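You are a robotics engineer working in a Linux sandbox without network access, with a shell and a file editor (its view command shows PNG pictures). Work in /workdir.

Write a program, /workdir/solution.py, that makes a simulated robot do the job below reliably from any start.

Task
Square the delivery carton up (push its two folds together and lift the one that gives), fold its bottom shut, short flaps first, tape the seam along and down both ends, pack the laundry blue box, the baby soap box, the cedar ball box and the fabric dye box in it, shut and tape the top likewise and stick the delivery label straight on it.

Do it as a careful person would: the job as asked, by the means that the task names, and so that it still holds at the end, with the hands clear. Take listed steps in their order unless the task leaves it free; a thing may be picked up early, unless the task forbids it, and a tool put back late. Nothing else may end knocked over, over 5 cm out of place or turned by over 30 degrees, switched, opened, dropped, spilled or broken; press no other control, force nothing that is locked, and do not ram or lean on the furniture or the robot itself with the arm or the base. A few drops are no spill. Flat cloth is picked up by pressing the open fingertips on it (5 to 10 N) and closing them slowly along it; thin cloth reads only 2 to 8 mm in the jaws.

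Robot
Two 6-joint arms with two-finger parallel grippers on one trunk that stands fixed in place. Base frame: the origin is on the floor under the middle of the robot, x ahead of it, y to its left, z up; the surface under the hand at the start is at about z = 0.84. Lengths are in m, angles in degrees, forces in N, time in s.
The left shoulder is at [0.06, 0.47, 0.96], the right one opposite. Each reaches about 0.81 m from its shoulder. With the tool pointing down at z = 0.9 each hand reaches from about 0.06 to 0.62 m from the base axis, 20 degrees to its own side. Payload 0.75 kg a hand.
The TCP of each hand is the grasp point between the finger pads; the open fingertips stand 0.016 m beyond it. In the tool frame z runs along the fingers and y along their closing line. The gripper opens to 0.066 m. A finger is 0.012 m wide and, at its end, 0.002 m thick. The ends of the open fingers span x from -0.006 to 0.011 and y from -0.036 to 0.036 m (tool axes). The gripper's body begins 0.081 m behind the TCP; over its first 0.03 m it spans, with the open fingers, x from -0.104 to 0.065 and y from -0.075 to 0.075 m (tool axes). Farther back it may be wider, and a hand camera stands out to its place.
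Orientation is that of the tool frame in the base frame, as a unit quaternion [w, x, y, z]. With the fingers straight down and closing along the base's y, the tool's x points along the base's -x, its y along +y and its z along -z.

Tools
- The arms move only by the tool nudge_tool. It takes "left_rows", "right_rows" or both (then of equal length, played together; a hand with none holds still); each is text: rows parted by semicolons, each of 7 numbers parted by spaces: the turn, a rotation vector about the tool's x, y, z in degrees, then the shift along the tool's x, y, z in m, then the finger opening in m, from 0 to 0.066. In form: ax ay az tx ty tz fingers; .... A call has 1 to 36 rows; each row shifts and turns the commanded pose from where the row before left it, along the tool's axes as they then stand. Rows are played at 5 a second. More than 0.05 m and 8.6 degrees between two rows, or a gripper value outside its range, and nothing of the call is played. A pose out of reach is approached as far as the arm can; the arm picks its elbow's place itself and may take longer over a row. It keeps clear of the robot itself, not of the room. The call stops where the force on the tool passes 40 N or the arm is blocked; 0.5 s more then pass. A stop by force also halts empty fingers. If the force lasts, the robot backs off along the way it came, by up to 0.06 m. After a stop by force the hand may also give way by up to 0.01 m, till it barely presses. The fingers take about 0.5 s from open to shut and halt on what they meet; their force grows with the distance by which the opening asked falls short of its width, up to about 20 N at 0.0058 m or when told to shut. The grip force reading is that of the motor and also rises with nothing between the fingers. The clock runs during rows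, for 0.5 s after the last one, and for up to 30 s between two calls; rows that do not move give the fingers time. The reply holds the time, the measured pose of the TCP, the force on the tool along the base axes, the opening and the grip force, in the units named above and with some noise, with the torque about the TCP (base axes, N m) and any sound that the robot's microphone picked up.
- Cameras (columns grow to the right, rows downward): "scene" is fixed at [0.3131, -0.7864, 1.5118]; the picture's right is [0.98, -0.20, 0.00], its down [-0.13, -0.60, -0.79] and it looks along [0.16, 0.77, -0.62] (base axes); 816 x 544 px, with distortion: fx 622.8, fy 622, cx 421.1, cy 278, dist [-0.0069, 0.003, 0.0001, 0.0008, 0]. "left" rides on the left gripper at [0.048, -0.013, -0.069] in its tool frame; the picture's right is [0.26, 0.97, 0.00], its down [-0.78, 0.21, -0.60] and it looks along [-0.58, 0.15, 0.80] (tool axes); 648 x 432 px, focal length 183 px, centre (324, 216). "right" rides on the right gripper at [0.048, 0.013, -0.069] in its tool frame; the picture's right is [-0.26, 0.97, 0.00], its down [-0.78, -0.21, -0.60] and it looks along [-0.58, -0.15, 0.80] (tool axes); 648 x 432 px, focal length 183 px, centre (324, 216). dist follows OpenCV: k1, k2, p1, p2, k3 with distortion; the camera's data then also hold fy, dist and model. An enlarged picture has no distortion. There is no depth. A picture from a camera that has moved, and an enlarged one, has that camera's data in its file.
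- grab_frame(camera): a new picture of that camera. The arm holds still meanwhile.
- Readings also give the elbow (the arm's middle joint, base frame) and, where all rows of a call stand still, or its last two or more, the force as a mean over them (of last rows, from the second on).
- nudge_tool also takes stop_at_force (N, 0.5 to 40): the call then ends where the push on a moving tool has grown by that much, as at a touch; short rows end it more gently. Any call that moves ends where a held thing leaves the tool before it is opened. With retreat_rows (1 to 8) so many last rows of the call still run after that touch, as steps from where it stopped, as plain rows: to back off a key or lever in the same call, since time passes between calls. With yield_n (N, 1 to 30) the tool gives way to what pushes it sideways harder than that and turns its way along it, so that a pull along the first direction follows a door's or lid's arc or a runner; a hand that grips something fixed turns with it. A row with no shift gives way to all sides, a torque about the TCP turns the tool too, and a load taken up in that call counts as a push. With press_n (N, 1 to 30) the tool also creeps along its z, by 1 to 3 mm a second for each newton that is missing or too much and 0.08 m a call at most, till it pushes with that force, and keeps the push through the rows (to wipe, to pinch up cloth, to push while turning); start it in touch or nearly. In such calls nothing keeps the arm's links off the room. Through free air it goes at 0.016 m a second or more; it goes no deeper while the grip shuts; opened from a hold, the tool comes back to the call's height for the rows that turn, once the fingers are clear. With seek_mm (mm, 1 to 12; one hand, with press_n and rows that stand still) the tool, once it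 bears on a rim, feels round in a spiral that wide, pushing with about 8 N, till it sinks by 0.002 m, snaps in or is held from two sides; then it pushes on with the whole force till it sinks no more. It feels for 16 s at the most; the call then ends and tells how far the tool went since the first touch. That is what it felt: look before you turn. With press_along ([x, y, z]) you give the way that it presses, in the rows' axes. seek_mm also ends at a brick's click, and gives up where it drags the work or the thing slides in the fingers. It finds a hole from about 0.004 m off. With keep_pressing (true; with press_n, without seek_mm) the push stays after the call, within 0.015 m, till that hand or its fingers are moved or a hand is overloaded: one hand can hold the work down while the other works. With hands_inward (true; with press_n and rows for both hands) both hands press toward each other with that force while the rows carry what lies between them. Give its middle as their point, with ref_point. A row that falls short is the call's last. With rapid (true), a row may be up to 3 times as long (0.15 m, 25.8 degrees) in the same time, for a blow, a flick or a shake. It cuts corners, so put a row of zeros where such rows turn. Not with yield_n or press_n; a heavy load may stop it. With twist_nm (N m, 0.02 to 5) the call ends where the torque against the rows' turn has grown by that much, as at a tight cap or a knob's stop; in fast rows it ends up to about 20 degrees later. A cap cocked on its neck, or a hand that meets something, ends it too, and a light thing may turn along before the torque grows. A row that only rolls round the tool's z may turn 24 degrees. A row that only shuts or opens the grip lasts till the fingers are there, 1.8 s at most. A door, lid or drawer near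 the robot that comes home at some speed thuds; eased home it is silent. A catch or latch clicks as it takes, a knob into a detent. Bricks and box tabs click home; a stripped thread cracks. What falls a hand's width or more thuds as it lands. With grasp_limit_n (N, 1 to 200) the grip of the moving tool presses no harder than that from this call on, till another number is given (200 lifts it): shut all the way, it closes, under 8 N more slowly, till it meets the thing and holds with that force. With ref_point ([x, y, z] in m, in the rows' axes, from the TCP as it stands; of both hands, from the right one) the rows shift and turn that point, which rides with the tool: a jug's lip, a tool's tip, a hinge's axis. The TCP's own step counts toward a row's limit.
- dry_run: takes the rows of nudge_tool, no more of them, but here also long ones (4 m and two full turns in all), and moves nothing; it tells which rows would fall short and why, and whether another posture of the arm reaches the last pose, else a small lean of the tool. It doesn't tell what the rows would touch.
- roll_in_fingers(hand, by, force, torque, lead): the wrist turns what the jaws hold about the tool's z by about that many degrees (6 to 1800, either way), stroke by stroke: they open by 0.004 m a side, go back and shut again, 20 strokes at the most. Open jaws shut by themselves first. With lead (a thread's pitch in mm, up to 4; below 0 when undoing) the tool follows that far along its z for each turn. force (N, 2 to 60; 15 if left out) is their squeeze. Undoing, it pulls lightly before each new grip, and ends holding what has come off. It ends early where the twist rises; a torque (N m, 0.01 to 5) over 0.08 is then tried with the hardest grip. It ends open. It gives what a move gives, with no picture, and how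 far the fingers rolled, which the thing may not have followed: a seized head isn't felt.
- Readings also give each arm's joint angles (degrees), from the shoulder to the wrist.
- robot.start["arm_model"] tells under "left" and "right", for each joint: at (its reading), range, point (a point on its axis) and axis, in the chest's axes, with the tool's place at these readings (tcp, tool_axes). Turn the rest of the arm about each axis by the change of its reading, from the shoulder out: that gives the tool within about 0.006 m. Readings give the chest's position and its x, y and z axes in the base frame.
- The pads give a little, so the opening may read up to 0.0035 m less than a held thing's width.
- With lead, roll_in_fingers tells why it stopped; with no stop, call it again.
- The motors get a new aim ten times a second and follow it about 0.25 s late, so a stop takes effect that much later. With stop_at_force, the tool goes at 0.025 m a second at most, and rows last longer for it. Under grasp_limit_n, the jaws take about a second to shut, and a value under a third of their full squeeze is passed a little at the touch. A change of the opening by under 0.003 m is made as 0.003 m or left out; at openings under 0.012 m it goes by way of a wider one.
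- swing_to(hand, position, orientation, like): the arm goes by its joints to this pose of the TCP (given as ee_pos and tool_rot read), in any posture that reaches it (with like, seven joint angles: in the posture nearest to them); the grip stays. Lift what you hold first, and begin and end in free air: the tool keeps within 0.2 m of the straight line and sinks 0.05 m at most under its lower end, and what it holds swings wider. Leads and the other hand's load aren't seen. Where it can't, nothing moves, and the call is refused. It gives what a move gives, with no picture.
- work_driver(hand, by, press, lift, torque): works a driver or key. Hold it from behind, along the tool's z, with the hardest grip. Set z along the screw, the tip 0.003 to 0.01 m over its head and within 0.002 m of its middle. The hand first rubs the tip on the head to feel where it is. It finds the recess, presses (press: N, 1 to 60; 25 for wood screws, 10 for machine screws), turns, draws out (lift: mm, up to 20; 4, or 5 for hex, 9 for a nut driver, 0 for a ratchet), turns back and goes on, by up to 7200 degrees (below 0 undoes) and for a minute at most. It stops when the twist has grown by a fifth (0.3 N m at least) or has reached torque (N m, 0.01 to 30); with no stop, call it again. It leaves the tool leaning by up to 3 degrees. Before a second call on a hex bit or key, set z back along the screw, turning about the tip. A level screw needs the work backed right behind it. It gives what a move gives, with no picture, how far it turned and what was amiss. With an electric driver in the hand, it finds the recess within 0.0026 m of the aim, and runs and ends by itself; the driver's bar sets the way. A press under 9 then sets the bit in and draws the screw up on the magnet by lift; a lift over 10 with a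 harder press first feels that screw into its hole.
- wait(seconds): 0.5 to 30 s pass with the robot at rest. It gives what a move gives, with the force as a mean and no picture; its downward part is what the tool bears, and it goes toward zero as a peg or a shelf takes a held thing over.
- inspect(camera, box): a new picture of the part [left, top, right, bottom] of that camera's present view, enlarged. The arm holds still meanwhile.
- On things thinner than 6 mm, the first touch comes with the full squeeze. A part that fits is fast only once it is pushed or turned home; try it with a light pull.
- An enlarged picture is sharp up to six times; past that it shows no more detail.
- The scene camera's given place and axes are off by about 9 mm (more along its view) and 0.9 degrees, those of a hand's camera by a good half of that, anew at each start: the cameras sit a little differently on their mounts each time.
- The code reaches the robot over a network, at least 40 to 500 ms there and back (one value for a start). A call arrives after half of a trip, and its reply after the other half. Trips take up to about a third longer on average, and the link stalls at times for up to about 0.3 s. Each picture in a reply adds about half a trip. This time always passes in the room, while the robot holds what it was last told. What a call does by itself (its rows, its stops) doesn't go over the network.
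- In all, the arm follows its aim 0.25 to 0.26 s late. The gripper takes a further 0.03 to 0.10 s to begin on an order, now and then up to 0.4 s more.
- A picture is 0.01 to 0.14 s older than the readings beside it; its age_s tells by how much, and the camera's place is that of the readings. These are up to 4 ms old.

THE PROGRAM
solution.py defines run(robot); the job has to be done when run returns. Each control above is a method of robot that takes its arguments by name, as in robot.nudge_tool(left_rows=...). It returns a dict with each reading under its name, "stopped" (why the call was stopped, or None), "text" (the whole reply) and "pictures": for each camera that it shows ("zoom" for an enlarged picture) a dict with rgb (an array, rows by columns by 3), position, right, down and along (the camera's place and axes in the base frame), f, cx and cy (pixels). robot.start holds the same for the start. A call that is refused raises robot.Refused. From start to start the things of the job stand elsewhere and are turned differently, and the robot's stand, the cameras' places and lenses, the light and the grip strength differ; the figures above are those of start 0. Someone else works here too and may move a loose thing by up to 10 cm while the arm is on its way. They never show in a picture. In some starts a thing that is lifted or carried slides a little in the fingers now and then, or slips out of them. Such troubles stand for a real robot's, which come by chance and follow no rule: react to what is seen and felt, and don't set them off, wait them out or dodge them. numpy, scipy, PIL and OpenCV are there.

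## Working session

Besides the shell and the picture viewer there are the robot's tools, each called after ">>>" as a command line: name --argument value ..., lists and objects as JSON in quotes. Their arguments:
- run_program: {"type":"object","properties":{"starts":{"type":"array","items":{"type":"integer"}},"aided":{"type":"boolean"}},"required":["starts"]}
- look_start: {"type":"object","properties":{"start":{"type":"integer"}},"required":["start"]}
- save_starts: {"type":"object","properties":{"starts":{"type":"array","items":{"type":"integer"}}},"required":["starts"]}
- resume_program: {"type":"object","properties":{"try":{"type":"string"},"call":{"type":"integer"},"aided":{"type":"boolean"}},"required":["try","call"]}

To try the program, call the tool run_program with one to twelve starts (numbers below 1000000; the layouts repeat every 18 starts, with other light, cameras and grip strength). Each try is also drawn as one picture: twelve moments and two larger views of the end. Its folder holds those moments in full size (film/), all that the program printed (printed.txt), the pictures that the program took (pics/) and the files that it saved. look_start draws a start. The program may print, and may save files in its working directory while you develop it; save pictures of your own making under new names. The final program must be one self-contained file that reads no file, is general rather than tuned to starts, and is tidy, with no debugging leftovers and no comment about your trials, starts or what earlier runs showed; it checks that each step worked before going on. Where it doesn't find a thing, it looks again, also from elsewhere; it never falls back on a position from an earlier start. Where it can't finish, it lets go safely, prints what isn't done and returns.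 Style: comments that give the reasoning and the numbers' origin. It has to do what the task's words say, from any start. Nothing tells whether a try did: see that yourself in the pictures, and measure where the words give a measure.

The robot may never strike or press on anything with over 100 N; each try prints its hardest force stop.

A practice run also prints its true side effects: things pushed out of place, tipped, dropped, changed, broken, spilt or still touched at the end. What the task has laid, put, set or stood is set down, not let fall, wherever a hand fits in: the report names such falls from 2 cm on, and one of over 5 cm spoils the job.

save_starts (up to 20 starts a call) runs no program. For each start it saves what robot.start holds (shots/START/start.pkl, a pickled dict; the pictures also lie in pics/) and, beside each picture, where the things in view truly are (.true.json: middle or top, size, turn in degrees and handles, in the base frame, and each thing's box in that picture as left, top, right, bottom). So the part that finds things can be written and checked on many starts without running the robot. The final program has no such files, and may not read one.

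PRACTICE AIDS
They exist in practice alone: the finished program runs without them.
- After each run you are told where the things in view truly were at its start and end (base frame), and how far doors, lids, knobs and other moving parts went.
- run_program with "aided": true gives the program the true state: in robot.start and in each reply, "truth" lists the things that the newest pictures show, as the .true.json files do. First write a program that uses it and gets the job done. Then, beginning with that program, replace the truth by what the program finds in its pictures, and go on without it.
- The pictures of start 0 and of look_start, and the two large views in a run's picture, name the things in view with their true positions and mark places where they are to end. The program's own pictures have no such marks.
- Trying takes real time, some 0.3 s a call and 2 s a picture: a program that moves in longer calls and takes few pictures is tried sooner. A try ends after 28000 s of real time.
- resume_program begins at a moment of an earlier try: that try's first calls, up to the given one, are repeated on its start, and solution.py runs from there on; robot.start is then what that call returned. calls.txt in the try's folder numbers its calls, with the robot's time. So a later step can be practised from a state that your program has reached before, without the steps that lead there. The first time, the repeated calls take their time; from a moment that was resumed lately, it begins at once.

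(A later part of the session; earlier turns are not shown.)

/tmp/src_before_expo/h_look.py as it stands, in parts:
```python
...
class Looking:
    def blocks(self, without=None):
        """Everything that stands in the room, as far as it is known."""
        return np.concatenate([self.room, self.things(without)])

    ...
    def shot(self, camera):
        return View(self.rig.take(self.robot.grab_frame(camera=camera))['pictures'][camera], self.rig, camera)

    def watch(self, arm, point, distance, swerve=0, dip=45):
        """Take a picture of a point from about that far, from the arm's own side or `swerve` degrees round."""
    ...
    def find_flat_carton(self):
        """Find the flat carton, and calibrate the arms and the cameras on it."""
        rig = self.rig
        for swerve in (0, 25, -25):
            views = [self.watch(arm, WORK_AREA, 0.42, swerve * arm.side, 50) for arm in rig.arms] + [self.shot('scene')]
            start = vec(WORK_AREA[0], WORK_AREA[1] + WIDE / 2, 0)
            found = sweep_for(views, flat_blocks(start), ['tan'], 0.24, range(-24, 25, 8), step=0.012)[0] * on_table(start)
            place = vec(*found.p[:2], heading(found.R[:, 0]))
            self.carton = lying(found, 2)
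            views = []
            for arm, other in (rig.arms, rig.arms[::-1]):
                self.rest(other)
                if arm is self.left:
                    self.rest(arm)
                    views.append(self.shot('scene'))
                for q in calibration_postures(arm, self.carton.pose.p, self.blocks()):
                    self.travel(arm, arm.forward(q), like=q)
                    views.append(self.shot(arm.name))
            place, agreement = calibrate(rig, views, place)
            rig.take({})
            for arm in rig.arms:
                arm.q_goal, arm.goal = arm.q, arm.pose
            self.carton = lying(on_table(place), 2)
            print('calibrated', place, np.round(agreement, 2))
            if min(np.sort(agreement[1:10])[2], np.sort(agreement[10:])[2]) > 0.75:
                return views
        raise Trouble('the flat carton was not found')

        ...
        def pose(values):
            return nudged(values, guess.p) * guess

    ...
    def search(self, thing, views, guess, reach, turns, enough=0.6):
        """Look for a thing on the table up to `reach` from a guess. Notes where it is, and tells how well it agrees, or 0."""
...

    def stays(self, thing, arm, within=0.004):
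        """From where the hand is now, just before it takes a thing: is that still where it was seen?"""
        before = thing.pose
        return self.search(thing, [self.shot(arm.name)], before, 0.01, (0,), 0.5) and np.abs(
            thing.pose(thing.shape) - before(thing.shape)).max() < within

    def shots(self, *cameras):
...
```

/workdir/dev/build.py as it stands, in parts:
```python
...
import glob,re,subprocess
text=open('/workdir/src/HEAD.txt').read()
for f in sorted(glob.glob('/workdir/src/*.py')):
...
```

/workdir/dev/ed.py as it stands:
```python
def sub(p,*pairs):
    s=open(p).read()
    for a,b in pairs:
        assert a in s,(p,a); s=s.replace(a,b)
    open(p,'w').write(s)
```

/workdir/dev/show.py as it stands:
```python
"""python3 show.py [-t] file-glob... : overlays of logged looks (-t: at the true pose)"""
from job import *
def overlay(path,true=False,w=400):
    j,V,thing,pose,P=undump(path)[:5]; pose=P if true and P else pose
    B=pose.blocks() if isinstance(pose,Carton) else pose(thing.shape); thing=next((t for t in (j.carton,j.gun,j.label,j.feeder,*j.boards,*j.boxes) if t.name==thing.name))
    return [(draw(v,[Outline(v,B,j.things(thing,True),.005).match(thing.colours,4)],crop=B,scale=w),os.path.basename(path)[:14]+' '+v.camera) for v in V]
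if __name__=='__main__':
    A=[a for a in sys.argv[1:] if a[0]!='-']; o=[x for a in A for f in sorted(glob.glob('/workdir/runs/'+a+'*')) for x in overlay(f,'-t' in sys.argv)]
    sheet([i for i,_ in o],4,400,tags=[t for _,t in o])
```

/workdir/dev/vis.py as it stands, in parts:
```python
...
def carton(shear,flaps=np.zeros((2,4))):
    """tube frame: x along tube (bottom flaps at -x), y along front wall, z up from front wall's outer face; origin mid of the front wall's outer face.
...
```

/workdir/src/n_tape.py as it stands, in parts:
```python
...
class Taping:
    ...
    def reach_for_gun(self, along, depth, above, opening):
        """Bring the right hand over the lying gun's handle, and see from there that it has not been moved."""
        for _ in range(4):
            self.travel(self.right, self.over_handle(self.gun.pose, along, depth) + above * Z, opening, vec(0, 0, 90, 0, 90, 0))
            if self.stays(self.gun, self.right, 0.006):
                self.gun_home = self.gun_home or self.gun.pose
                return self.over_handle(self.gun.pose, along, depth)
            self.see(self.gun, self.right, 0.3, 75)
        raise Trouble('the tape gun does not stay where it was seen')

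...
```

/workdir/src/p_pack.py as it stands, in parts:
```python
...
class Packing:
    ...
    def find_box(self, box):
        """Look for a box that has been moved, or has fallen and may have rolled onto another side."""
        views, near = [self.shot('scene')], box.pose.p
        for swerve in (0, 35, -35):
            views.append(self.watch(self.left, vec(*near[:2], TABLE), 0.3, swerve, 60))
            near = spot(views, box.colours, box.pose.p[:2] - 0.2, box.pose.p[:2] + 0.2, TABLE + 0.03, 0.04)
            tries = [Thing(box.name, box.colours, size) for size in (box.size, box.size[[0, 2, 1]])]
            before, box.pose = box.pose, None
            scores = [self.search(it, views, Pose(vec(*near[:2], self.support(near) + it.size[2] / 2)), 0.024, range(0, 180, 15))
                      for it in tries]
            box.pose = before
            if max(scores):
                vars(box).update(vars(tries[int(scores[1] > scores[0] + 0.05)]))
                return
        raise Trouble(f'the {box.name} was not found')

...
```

```bash
cd /workdir && grep -E "see gun 0.(4|5[0-3])" runs/11[5-8]*/log.txt runs/124*/log.txt | cut -c6-100; cd dev; python3 show.py $(grep -E "see gun 0.(4|5[0-2])" ../runs/11[5-8]*/log.txt ../runs/124*/log.txt | sed -E 's#../runs/([^/]*)/log.txt:\[([0-9]+)\].*#\1/looks/\2_tape#' | head -7) 124_start1002/looks/784_label
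```

```text
115_start20/log.txt:[799] see gun 0.49 err [6. 1. -0.1] yaw 0.6
115_start20/log.txt:[803] see gun 0.52 err [5.2 1.3 -0.1] yaw 0.7
115_start20/log.txt:[917] see gun 0.53 err [5.5 -0.1 -0.1] yaw 1.0
115_start23/log.txt:[796] see gun 0.52 err [2.1 2.7 -0.1] yaw 0.8
115_start9/log.txt:[226] see gun 0.51 err [3.4 0.6 -0.1] yaw 0.6
116_start22/log.txt:[192] see gun 0.53 err [1.4 1.4 -0.1] yaw 0.2
116_start25/log.txt:[338] see gun 0.53 err [4.2 1.3 0. ] yaw 0.5
116_start9/log.txt:[692] see gun 0.52 err [3.8 0.6 -0. ] yaw 1.1
118_start38/log.txt:[582] see gun 0.53 err [0.6 0.6 -0.2] yaw 0.6
118_start40/log.txt:[811] see gun 0.49 err [4. 1.5 -0.1] yaw 1.1
118_start40/log.txt:[933] see gun 0.53 err [4.6 0.8 -0.1] yaw 0.1
118_start53/log.txt:[209] see gun 0.53 err [6.1 0.9 -0.2] yaw -0.1
118_start53/log.txt:[642] see gun 0.49 err [6.6 0.5 -0.1] yaw 0.1
124_start1002/log.txt:[201] see gun 0.53 err [2.6 2.3 -0.1] yaw 0.2
124_start1002/log.txt:[764] see gun 0.53 err [3.4 2. -0. ] yaw 0.2
124_start131/log.txt:[738] see gun 0.53 err [3.4 1.8 -0.1] yaw 0.7
124_start142/log.txt:[694] see gun 0.52 err [2.5 1.2 -0.2] yaw 0.4
```

View /tmp/m.png

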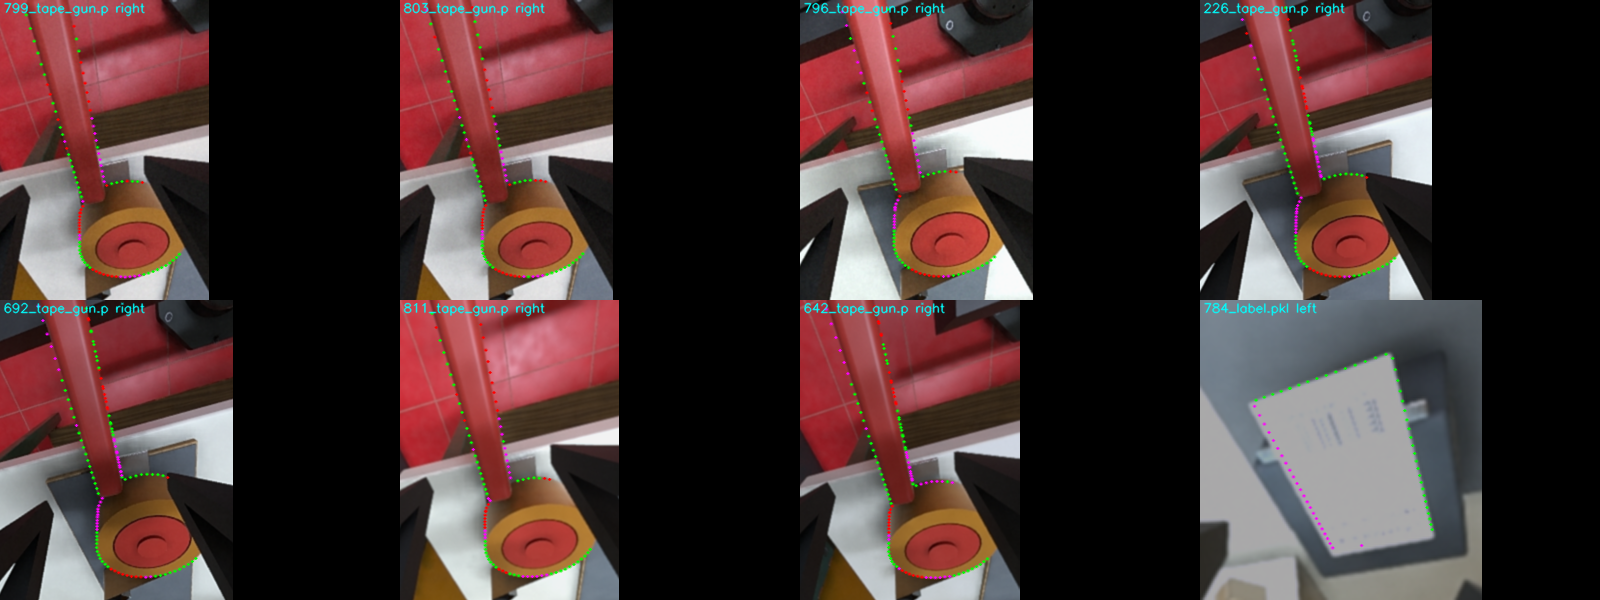

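```bash
cd /workdir/dev && python3 - <<'E'
from ed import sub
S='/workdir/src/'
sub(S+'h_look.py',("""        views = []
        for swerve in (0, 35, -35):
            views.append(self.watch(arm, thing.pose(thing.shape).mean((0, 1)), distance + abs(swerve) / 400, swerve, dip))
            if self.search(thing, views, thing.pose, 0.12 if swerve else 0.02, range(-45, 46, 15)):
                return
""","""        views = []
        for swerve, reach, enough in ((0, 0.02, 0.6), (35, 0.12, 0.6), (-35, 0.12, 0.45)):
            views.append(self.watch(arm, thing.pose(thing.shape).mean((0, 1)), distance + abs(swerve) / 400, swerve, dip))
            if self.search(thing, views[-2:], thing.pose, reach, range(-45, 46, 15), enough):
                return
"""),
("""    def stays(self, thing, arm, within=0.004):
        \"\"\"From where the hand is now, just before it takes a thing: is that still where it was seen?\"\"\"
        before = thing.pose
        return self.search(thing, [self.shot(arm.name)], before, 0.01, (0,), 0.5) and np.abs(
            thing.pose(thing.shape) - before(thing.shape)).max() < within
""","""    def stays(self, thing, arm, within=0.004, enough=0.62):
        \"\"\"From where the hand is now, just before it takes a thing: is that still where it was seen?\"\"\"
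        before = thing.pose
        return self.search(thing, [self.shot(arm.name)], before, 0.01, (0,), enough) and np.abs(
            thing.pose(thing.shape) - before(thing.shape)).max() < within
"""),
("""        views = []
        for swerve in (0, 25, -25):
            middle = self.carton.blocks().mean((0, 1))
            views += [self.watch(arm, middle, 0.36, swerve, 45) for arm in self.rig.arms if not arm.load]
            views += [] if swerve else [self.shot('scene')]
""","""        newest = []
        for swerve in (0, 25, -25):
            middle, older = self.carton.blocks().mean((0, 1)), newest
            newest = [self.watch(arm, middle, 0.36, swerve, 45) for arm in self.rig.arms if not arm.load]
            newest.append(self.shot('scene'))
            views = older[:-1] + newest  # no older ones, which might show it before someone moved it
"""))
sub(S+'n_tape.py',("""            if self.stays(self.gun, self.right, 0.006):
""","""            if self.stays(self.gun, self.right, 0.006, 0.4):  # the red handle hardly shows against a red floor
"""))
sub(S+'p_pack.py',("""        views, near = [self.shot('scene')], box.pose.p
        for swerve in (0, 35, -35):
            views.append(self.watch(self.left, vec(*near[:2], TABLE), 0.3, swerve, 60))
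""","""        views, near = [], box.pose.p
        for swerve in (0, 35, -35):
            views = views[-1:] + [self.watch(self.left, vec(*near[:2], TABLE), 0.3, swerve, 60)]
            views.insert(0, self.shot('scene'))
"""))
E
cat ../src/l_square.py ../src/m_close.py ../src/o_turn.py
```

```text
from h_look import *
# ---------------------------------------------------------------- squaring the carton

OPENED = 48  # any flatter, and the right hand has no room over the table to take the tube's upper wall
OVERBEND = 132  # the corners keep six tenths of this; much less lets the tube fall flat again


def sweep(start, end):
    return np.linspace(start, end, 2 + int(abs(end - start) / 6))


class Squaring:
    def open_tube(self):
        """The left fingertips push against the left fold's flap and hold the lower wall by the 4 mm that its own flap
        stands out. The right ones push the right fold toward them and lift it."""
        rig, left, right = self.rig, self.left, self.right
        place, reached = place_of(self.carton), max(self.carton.shear - 4, 0)
        across = -0.04  # lifted any farther from the left hand, the carton would tip and slip from under it

        def lip(x, z):
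            """The left tool with its foremost corner x beyond the lower flap's edge."""
            return tip(place((x - HINGE[0] - FLAP + 0.006 * sind(slant), along, z)), place.R @ aim(slant, 42, 90))

        def fold(angle, radius=WIDE - 0.007, dip=None):
            """The right tool with its rear finger at the fold: alone, it fits between that and the tape gun's board."""
            R = place.R @ aim(90, dip or np.interp(angle, (0, 14, 45, 90), (79, 66, 62, 40)), 90)
            return tip(place((across, -LONG / 2 - radius * cosd(angle), 0.003 + radius * sind(angle))) + R[:, 1] * OPEN / 2, R)

        for slant, along in ((-25, 0), (-35, 0), (-45, 0.01), (-55, 0.025), (-62, 0.042), (-62, 0.06)):
            if left.stretch(lip(0.01, 0)) < REACH:
                break
        gap = distances(place([(across, -LONG / 2 - WIDE, 0.005)]), self.boards[0].blocks()).min()
        beside = fold(reached, WIDE + np.clip(gap - 0.007, 0.003, 0.007))
        self.travel(right, beside + 0.05 * Z, OPEN)
        self.travel(left, lip(-0.01, 0.05), 0)
        self.carton_stays()
        rig.move({left: lip(-0.01, 0.012), right: beside + 0.016 * Z}, speed=0.06)
        rig.settle(left, right)
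        # The lip is only 3.5 mm high, so the left fingers feel for the table first.
        rig.move({left: left.pressing(lip(-0.01, 0), -3 * Z), right: beside}, speed=0.03)
        table = left.pose.ahead(TIP).p[2] - TABLE
        self.note(f'felt {table:.4f} {slant} gap {gap:.3f}')
        rig.move({left: lip(-0.01, table + 0.007)}, speed=0.03)
        rig.settle(left, within=0.002)
        rig.move({left: lip(0.007, table + 0.006)}, speed=0.03)
        rig.move({left: left.pressing(lip(0.007, table + CARD), -9 * Z)}, speed=0.03)
        for angle in np.unique(np.maximum(reached, (0, 8, 18, 40, OVERBEND))):
            self.note(f'lift {reached} {left.pose.ahead(TIP).p[2] - TABLE - table:.4f}')
            if not CARD / 3 < left.pose.ahead(TIP).p[2] - TABLE - table < 2.3 * CARD:
                break  # the left fingers have dropped off the lip, or stand on the upper flap
            rig.move({right: [fold(angle) for angle in sweep(reached, angle)]}, speed=0.07 if angle else 0.03)
            reached = angle
        else:
            self.dwell()
        # Where the corners come to rest the finger rises off the fold, which it might otherwise drag shut again.
        back = ([fold(angle, WIDE + np.interp(angle, (80, 98), (0.02, -0.007)), 40) for angle in sweep(OVERBEND, 75)]
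                if reached == OVERBEND else [fold(angle) for angle in sweep(reached, 2)])
        rig.move({right: back}, speed=0.07)
        rig.move({right: right.goal.ahead(-0.06), left: [lip(0.004, 0.012), lip(-0.04, 0.03)]}, speed=0.08)
        self.carton = lying(place, 85 if reached == OVERBEND else 3)

    def stand_tube(self, goal):
        """The right jaws reach into the tube and take its upper wall behind the flap's crease. They push it square,
        and stand it on its top flaps at `goal`, with the wall that they hold toward the robot."""
        rig, right = self.rig, self.right
        place, shear = place_of(self.carton), self.carton.shear
        grip = tip(vec(0, WIDE / 2 + CARD / 2, 0.009 - HINGE[0]), EYE)

        def at(angle):
            carton = lying(place, angle)
            return carton.pose * (grip + vec(-cosd(angle), sind(angle) - 1, 0) * WIDE / 2)

        self.travel(right, at(shear).ahead(-0.11), 0.04, like=vec(85, 15, 125, -95, 87, -127))
        self.carton_stays()
        rig.move({right: at(shear).ahead(-0.05)})
        rig.settle(right)
        rig.move({right: [at(shear), 0.0]}, speed=0.08, hold=2)
        if not 0.001 < right.opening < 0.006:
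            raise Trouble('the wall is not between the jaws')
        # Bent to their stop at 135 degrees, the corners come to rest square. The table's friction holds the lower wall.
        for shift, press in ((-0.035, 5), (0, 8), (0, 8)):
            if shear > 86:
                break
            place = place + shift * Y
            rig.move({right: at(shear) + 0.004 * Z}, speed=0.08)
            rig.move({right: [right.pressing(at(angle), -press * Z) for angle in sweep(shear, 135)]}, speed=0.07)
            self.dwell()
            rig.move({right: [right.pressing(at(angle), -press * Z) for angle in sweep(135, 92)]}, speed=0.07)
            rig.move({right: at(90) + 0.012 * Z}, speed=0.06)
            views = self.shots('left', 'scene')
            carton, agreement = self.fit_carton(views, lying(place + 0.012 * Z, 85), vec(5, 15, 3, 1, 1, 2))
            self.seen_carton(views, carton, agreement)
            shear = carton.shear if agreement > 0.6 else 80
        right.load = (0.12, -grip.p, right.opening)
        end = Pose(goal.p, goal.R @ np.diag([-1.0, 1, -1])) * grip
        rig.move({right: at(90) + vec(-0.02, -0.02, 0.065)})
        last = right.posture(end + 0.035 * Z, right.q_goal)
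        if last is None:
            raise Trouble('the carton cannot be turned upright')
        way = [right.forward(q) for q in np.linspace(right.q_goal, last, 14)]
        self.carton = Carton(goal, 90)
        rig.move({right: [pose + Z * max(0, TABLE + 0.03 - Carton(pose * grip.inv(), 90).blocks()[..., 2].min())
                          for pose in way]}, speed=0.15)
        rig.move({right: [end + 0.015 * Z, end - 0.001 * Z]}, speed=0.05)
        right.load = None
        rig.move({right: 0.03}, hold=2)
        rig.move({right: end.ahead(-0.1)})
from l_square import *
# ---------------------------------------------------------------- shutting an end


CREASED = 84  # short flaps that rest any higher jam the long ones
WRIST_LIMIT = 117  # the level right hand turns no farther left than this, beside the carton


def crease_force(bend):
    """A long crease takes about 7.5 N at 58 mm, once it is bent by 20 degrees; a short one two thirds of that."""
    return 7.5 * min(max(bend / 20, 0), 1)


class Closing:
    """Folds the flaps of the end that faces up."""

    def fold_short_flaps(self):
        # Both flaps are pushed at once, so the forces cancel; two fingertips on each keep the open tube square.
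        carton, rig = self.carton, self.rig
        taped = carton.flaps[BOTTOM, NEAR] > 45
        grip = {self.left: OPEN, self.right: 0.012 if taped else OPEN}

        def at(arm, angle):
            wall = LEFT if arm is self.left else RIGHT
            R = (aim(carton.seam - 180, np.interp(angle, (0, 90), (28, 37))) if arm is self.left
                 else aim(min(carton.seam, WRIST_LIMIT if taped else 180), np.interp(angle, (0, 90), (12, 42))))
            pose = carton.touch(wall, angle, 0, np.interp(angle, (30, 100), (0.058, 0.05)), R, grip[arm])
            return pose, -carton.flap(wall, angle).R[:, 2] * crease_force(angle) * 0.66

        for arm in (self.right, self.left):
            self.travel(arm, at(arm, -25)[0] + 0.02 * Z, grip[arm])
        self.carton_stays()
        rig.move({arm: [arm.pressing(*at(arm, angle)) for angle in sweep(-25, 104)] for arm in rig.arms}, speed=0.08)
        self.dwell()
        rig.move({arm: [at(arm, angle)[0] for angle in sweep(100, 35)] for arm in rig.arms}, speed=0.1)
        rig.move({arm: arm.goal.ahead(-0.03) + 0.03 * Z for arm in rig.arms})
        carton.flaps[TOP, [LEFT, RIGHT]] = 66

    def dwell(self):
        """Card that is held bent for ten seconds keeps six tenths of the bend."""
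        self.rig.take(self.robot.wait(seconds=10))

    def crease_short_flaps(self):
        for wall in (RIGHT, LEFT):
            bend = self.carton.flaps[TOP, wall]
            if bend <= CREASED:
                self.crease_short_flap(wall, 0.015 if bend < 72 else 0.011)

    def crease_short_flap(self, wall, opening):
        """Bend a short flap far into the empty carton, so that it stays shut by itself.

        The right fingers go down astride the wall and close: the forces stay within the hand."""
        carton, rig, right = self.carton, self.rig, self.right
        side = 1 if wall == LEFT else -1
        down = tip(carton.pose((side * (END - 0.006), -0.012, HINGE[1] - 0.023)), aim(carton.seam - 90, 80))
        self.travel(right, tip(down.ahead(TIP).p + 0.08 * Z, aim(carton.seam - 90, 72)), OPEN)
        rig.settle(right)
        rig.move({right: [down, opening]}, speed=0.06, hold=1)
        self.dwell()
        rig.move({right: [OPEN, tip(down.ahead(TIP).p + 0.08 * Z, aim(carton.seam - 90, 72))]}, speed=0.08)
        carton.flaps[TOP, wall] = 89

    def long_flap(self, arm, angle, along, begin=None):
        """Where a hand is when it has pushed its long flap to that angle; with `begin`, leaning into the push."""
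        carton = self.carton
        if arm is self.left:
            # The fingers are turned toward the flap by more than they taper, so that their tip is what touches.
            wall, R = FAR, aim(carton.seam - 204, np.interp(angle, (20, 90), (18, 31)))
            pose = carton.touch(FAR, angle, -along, np.interp(angle, (50, 90), (0.06, 0.064)), R, 0)
        else:
            wall, R = NEAR, aim(carton.seam - 90, np.interp(angle, (-50, 0, 90), (22, 40, 55)))
            # Both fingers stay on the flap, one on each side of the left hand's push, or the carton would turn.
            pose = carton.touch(NEAR, angle, min(along, 0.064), np.interp(angle, (30, 90), (0.06, 0.05)), R, OPEN)
        if begin is None:
            return pose
        return arm.pressing(pose, -carton.flap(wall, angle).R[:, 2] * crease_force(angle - begin))

    def long_flap_place(self, begin):
        """How far left of the middle the long flaps are pushed: as little as the left arm's reach allows."""
        return next((along for along in (0.03, 0.045, 0.06, 0.072) if self.left.stretch(
            self.long_flap(self.left, min(begin - 15, 0), along)) < REACH), 0.085)

    def fold_long_flaps(self):
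        carton, rig, left, right = self.carton, self.rig, self.left, self.right
        if carton.flaps[TOP, [LEFT, RIGHT]].min() <= CREASED:
            return self.crease_short_flaps()
        along = self.long_flap_place(0)
        for arm, grip in ((right, OPEN), (left, 0)):
            self.travel(arm, self.long_flap(arm, -18, along) + 0.02 * Z, grip)
        self.carton_stays()
        rig.move({arm: self.long_flap(arm, -18, along) for arm in rig.arms})
        rig.settle(*rig.arms)
        rig.move({arm: [self.long_flap(arm, angle, along, 0) for angle in sweep(-18, 36)] for arm in rig.arms}, speed=0.06)
        # A long flap that meets a short one's edge stops at about 7 degrees, and the hand would push the carton away.
        jammed, carton.flaps[TOP, [FAR, NEAR]] = carton.copy(), 36
        seen, agreement = self.find_carton(self.shots('left', 'right', 'scene'), [carton, jammed], 0.55)
        if agreement > 0.55 and seen.flaps[TOP, [FAR, NEAR]].min() < 14:
            self.carton.flaps[TOP] = 15, 78, 15, 78
            raise Trouble('a short flap jams the long ones')
        rig.move({arm: [self.long_flap(arm, angle, along, 0) for angle in sweep(42, 92)] for arm in rig.arms}, speed=0.06)
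        self.release_long_flaps({left: along, right: along})

    def release_long_flaps(self, along):
        carton, rig = self.carton, self.rig
        self.dwell()
        rig.move({arm: [self.long_flap(arm, angle, along[arm]) for angle in sweep(85, 30)] for arm in rig.arms}, speed=0.1)
        rig.move({arm: arm.goal.ahead(-0.04) + 0.02 * Z for arm in rig.arms})
        carton.flaps[TOP] = 54, 90, 54, 90

    def wedge(self, height):
        return tip(self.carton.pose((0, 0.028, HINGE[1] + height)), aim(self.carton.seam - 90, 82))

    def hold_short_flaps(self):
        """The right jaws spread between the edges of the short flaps and take them down.

        The edges catch on the tapering fingers and press the jaws together like a toggle. The jaws yield step by step,
        so that it does not snap through. Their opening tells how far up the fingers the edges sit."""
        carton, rig, right = self.carton, self.rig, self.right
        self.travel(right, self.wedge(FLAP * cosd(carton.flaps[TOP, [LEFT, RIGHT]].min()) + 0.03), 0.03)
        self.carton_stays()
        rig.settle(right)
        rig.move({right: [self.wedge(0.017), OPEN]}, speed=0.06, hold=1)
        depth, grip = 0.014, OPEN
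        for _ in range(10):
            rig.move({right: (self.wedge(-depth), grip)}, speed=0.04)
            caught = np.interp((LONG + CARD - right.opening) / 2 - FLAP, FINGER[:, 3], TIP - FINGER[:, 0])
            lack = (right.pose.p - self.wedge(-caught).p)[2]
            self.note(f'wedge {depth:.4f} {caught:.4f} {lack:.4f}')
            if lack < 0.001:
                break
            depth, grip = depth + min(lack, 0.004), min(grip, right.opening + 0.004)
        if lack > 0.006:
            raise Trouble('the short flaps do not go down')
        carton.flaps[TOP, [LEFT, RIGHT]] = 90

    def fold_long_flaps_over_goods(self):
        """Over the goods the short flaps cannot be bent far enough to stay shut, and standing up they would jam the
        long ones. So the right hand holds them, and the carton, while the left one folds the far flap over them.
        Then the left hand holds that down while the right one folds the near flap."""
        carton, rig, left, right = self.carton, self.rig, self.left, self.right
        far, near = carton.flaps[TOP, [FAR, NEAR]]
        along = self.long_flap_place(far)
        if near < 10:
            self.hold_short_flaps()
        self.travel(left, self.long_flap(left, far - 16, along) + 0.01 * Z, 0)
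        rig.settle(left)
        rig.move({left: [self.long_flap(left, angle, along, far) for angle in sweep(far - 16, 90)]}, speed=0.06)
        rig.move({left: left.pressing(self.long_flap(left, 90, along), -21 * Z)}, speed=0.04)
        if left.pose.p[2] > self.long_flap(left, 90, along).p[2] + 0.015:
            raise Trouble('the far flap does not go down')
        carton.flaps[TOP, FAR] = 54  # as it will spring back
        if near < 10:
            rig.move({right: [0.03, self.wedge(0.09)]}, speed=0.08)
        way = [self.long_flap(right, angle, along - 0.03, near) for angle in sweep(near - 16, 92)]
        self.travel(right, way[0], OPEN, right.start_for(way))
        rig.settle(right)
        rig.move({right: way}, speed=0.06)
        self.release_long_flaps({left: along, right: along - 0.03})
from n_tape import *
# ---------------------------------------------------------------- turning the carton over


class Turning:
    def shift_carton(self, place):
        """Slide the standing carton to a place between the shut fingertips of both hands, set on its end walls.

        Only for a carton that its folded flaps keep square: an open tube would fall flat."""
        carton, rig = self.carton, self.rig
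        way = [carton.pose.toward(Pose(vec(*place.p[:2], carton.pose.p[2]), place.R), share) for share in np.linspace(0, 1, 5)]
        blocks = self.blocks(without=carton)

        def hand(arm, R, at, out=0.0):
            pose = tip(vec(arm.side * END, 0, 0.005), R)
            return at * (pose + X * arm.side * (END + out - (pose(finger_points(0))[:, 0] * arm.side).min()))

        def free(arm, R):
            poses = [hand(arm, R, way[0], 0.03)] + [hand(arm, R, at) for at in way]
            return max(map(arm.stretch, poses)) < REACH and next((
                course[0] for course in arm.courses(poses) if gap_to(arm, course[0], carton.blocks()) > 0.02
                and min(gap_to(arm, q, blocks) for q in course) > 0.015 and min(abs(q[4]) for q in course) > 15), None)

        slants = {}
        rig.move({arm: 0.0 for arm in rig.arms})
        for arm in (self.right, self.left):
            for swerve, dip in itertools.product((0, -15, 15, -30, 30, -42, -55, -65), (20, 10, 32)):
                R = aim(90 + 90 * arm.side + swerve, dip)
                like = free(arm, R)
                if isinstance(like, np.ndarray):
                    break
            else:
                raise Trouble(f'the {arm.name} hand cannot reach the end of the carton')
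            slants[arm] = R
            self.travel(arm, hand(arm, R, way[0], 0.03), like=like)
        rig.move({arm: hand(arm, slants[arm], way[0], 0.008) for arm in rig.arms}, speed=0.06)
        rig.settle(*rig.arms)
        stations = [(way[0], 0), (way[0], 3)] + [(at, 6) for at in way] + [(way[-1], 3), (way[-1], 0)]
        rig.move({arm: [arm.pressing(hand(arm, slants[arm], at), at.R @ vec(-arm.side * force, 0, force / 8))
                        for at, force in stations] for arm in rig.arms}, speed=0.03, spin=12)
        rig.move({arm: hand(arm, slants[arm], way[-1], 0.03) for arm in rig.arms}, speed=0.06)
        carton.pose = way[-1]

    def is_turned(self):
        """The carton has the same outline either way up. So what counts is that the taped seam is no longer on top."""
        if self.carton.flaps[BOTTOM].min() < 45:
            return False
        unturned = Carton(self.carton.pose + Z * (HINGE[0] + FLAP - LID), 90, [[0] * 4, [90] * 4])
        contrast = tape_contrast(self.shots('left', 'right', 'scene'), unturned, 0)
        if (contrast > 0.12).sum() > 0.7 * len(contrast):
            self.carton = unturned
        return self.carton is not unturned

    def turn_over(self, place):
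        """Hold the taped carton between both hands by its end walls, roll it over, and set it down at `place`.

        The hands are 150 mm across and have to clear the table both before and after, which is 180 mm apart in the
        carton's axes. So the jaws are upright, and the axis lies midway between the two."""
        carton, rig = self.carton, self.rig
        pivot = vec(0, 0, (LID - HINGE[0] - FLAP) / 2)

        def hand(arm, axis, roll, out=0.0):
            seam = heading(axis.R[:, 0])
            R = aim(seam + 180 if arm is self.left else min(seam, max(carton.seam, WRIST_LIMIT)), 0, 90 - roll * arm.side)
            return tip(axis((arm.side * (END + out), 0, 0)), R)

        def squeezing(axis, roll, force=9.0):
            return {arm: arm.pressing(hand(arm, axis, roll), -axis.R[:, 0] * arm.side * force) for arm in rig.arms}

        def bear(stations, speed):
            ways = [squeezing(*station) for station in stations]
            rig.move({arm: [way[arm] for way in ways] for arm in rig.arms}, speed=speed, spin=25)

        start = Pose(carton.pose(pivot), rot_z(carton.seam))
        end = Pose(vec(*place.p[:2], TABLE + LID - pivot[2]), place.R)
        for arm, like in ((self.right, vec(0, 45, 85, 70, 110, -45)), (self.left, vec(-65, 35, 110, -10, -55, 95))):
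            self.travel(arm, hand(arm, start, 0, 0.03) + 0.025 * Z, 0.032, like)
        self.carton_stays()
        rig.move({arm: hand(arm, start, 0, 0.012) for arm in rig.arms}, speed=0.06)
        rig.settle(*rig.arms)
        rig.move({arm: hand(arm, start, 0) for arm in rig.arms}, speed=0.03)
        bear([(start, 0, force) for force in (3, 6, 9)], 0.03)
        bear([(start + height * Z, 0) for height in (0.015, 0.03, 0.045)], 0.05)
        self.carton = Carton(Pose(vec(*place.p[:2], TABLE + LID), place.R), 90, [[90] * 4, [0] * 4])
        bear([(start + 0.045 * Z, roll) for roll in range(5, 181, 5)], 0.08)
        # With the jaws upright again, the carton can turn between them as on hinges.
        bear([(start.toward(end, share) + 0.045 * Z, 180) for share in np.linspace(0, 1, 7)[1:]], 0.06)
        bear([(end + height * Z, 180) for height in (0.03, 0.015, 0.006, 0)], 0.03)
        bear([(end, 180, force) for force in (6, 3, 0)], 0.03)
        rig.move({arm: hand(arm, end, 180, 0.012) + 0.003 * Z for arm in rig.arms}, speed=0.06)
        for arm in rig.arms:
            self.draw_back(arm)
```

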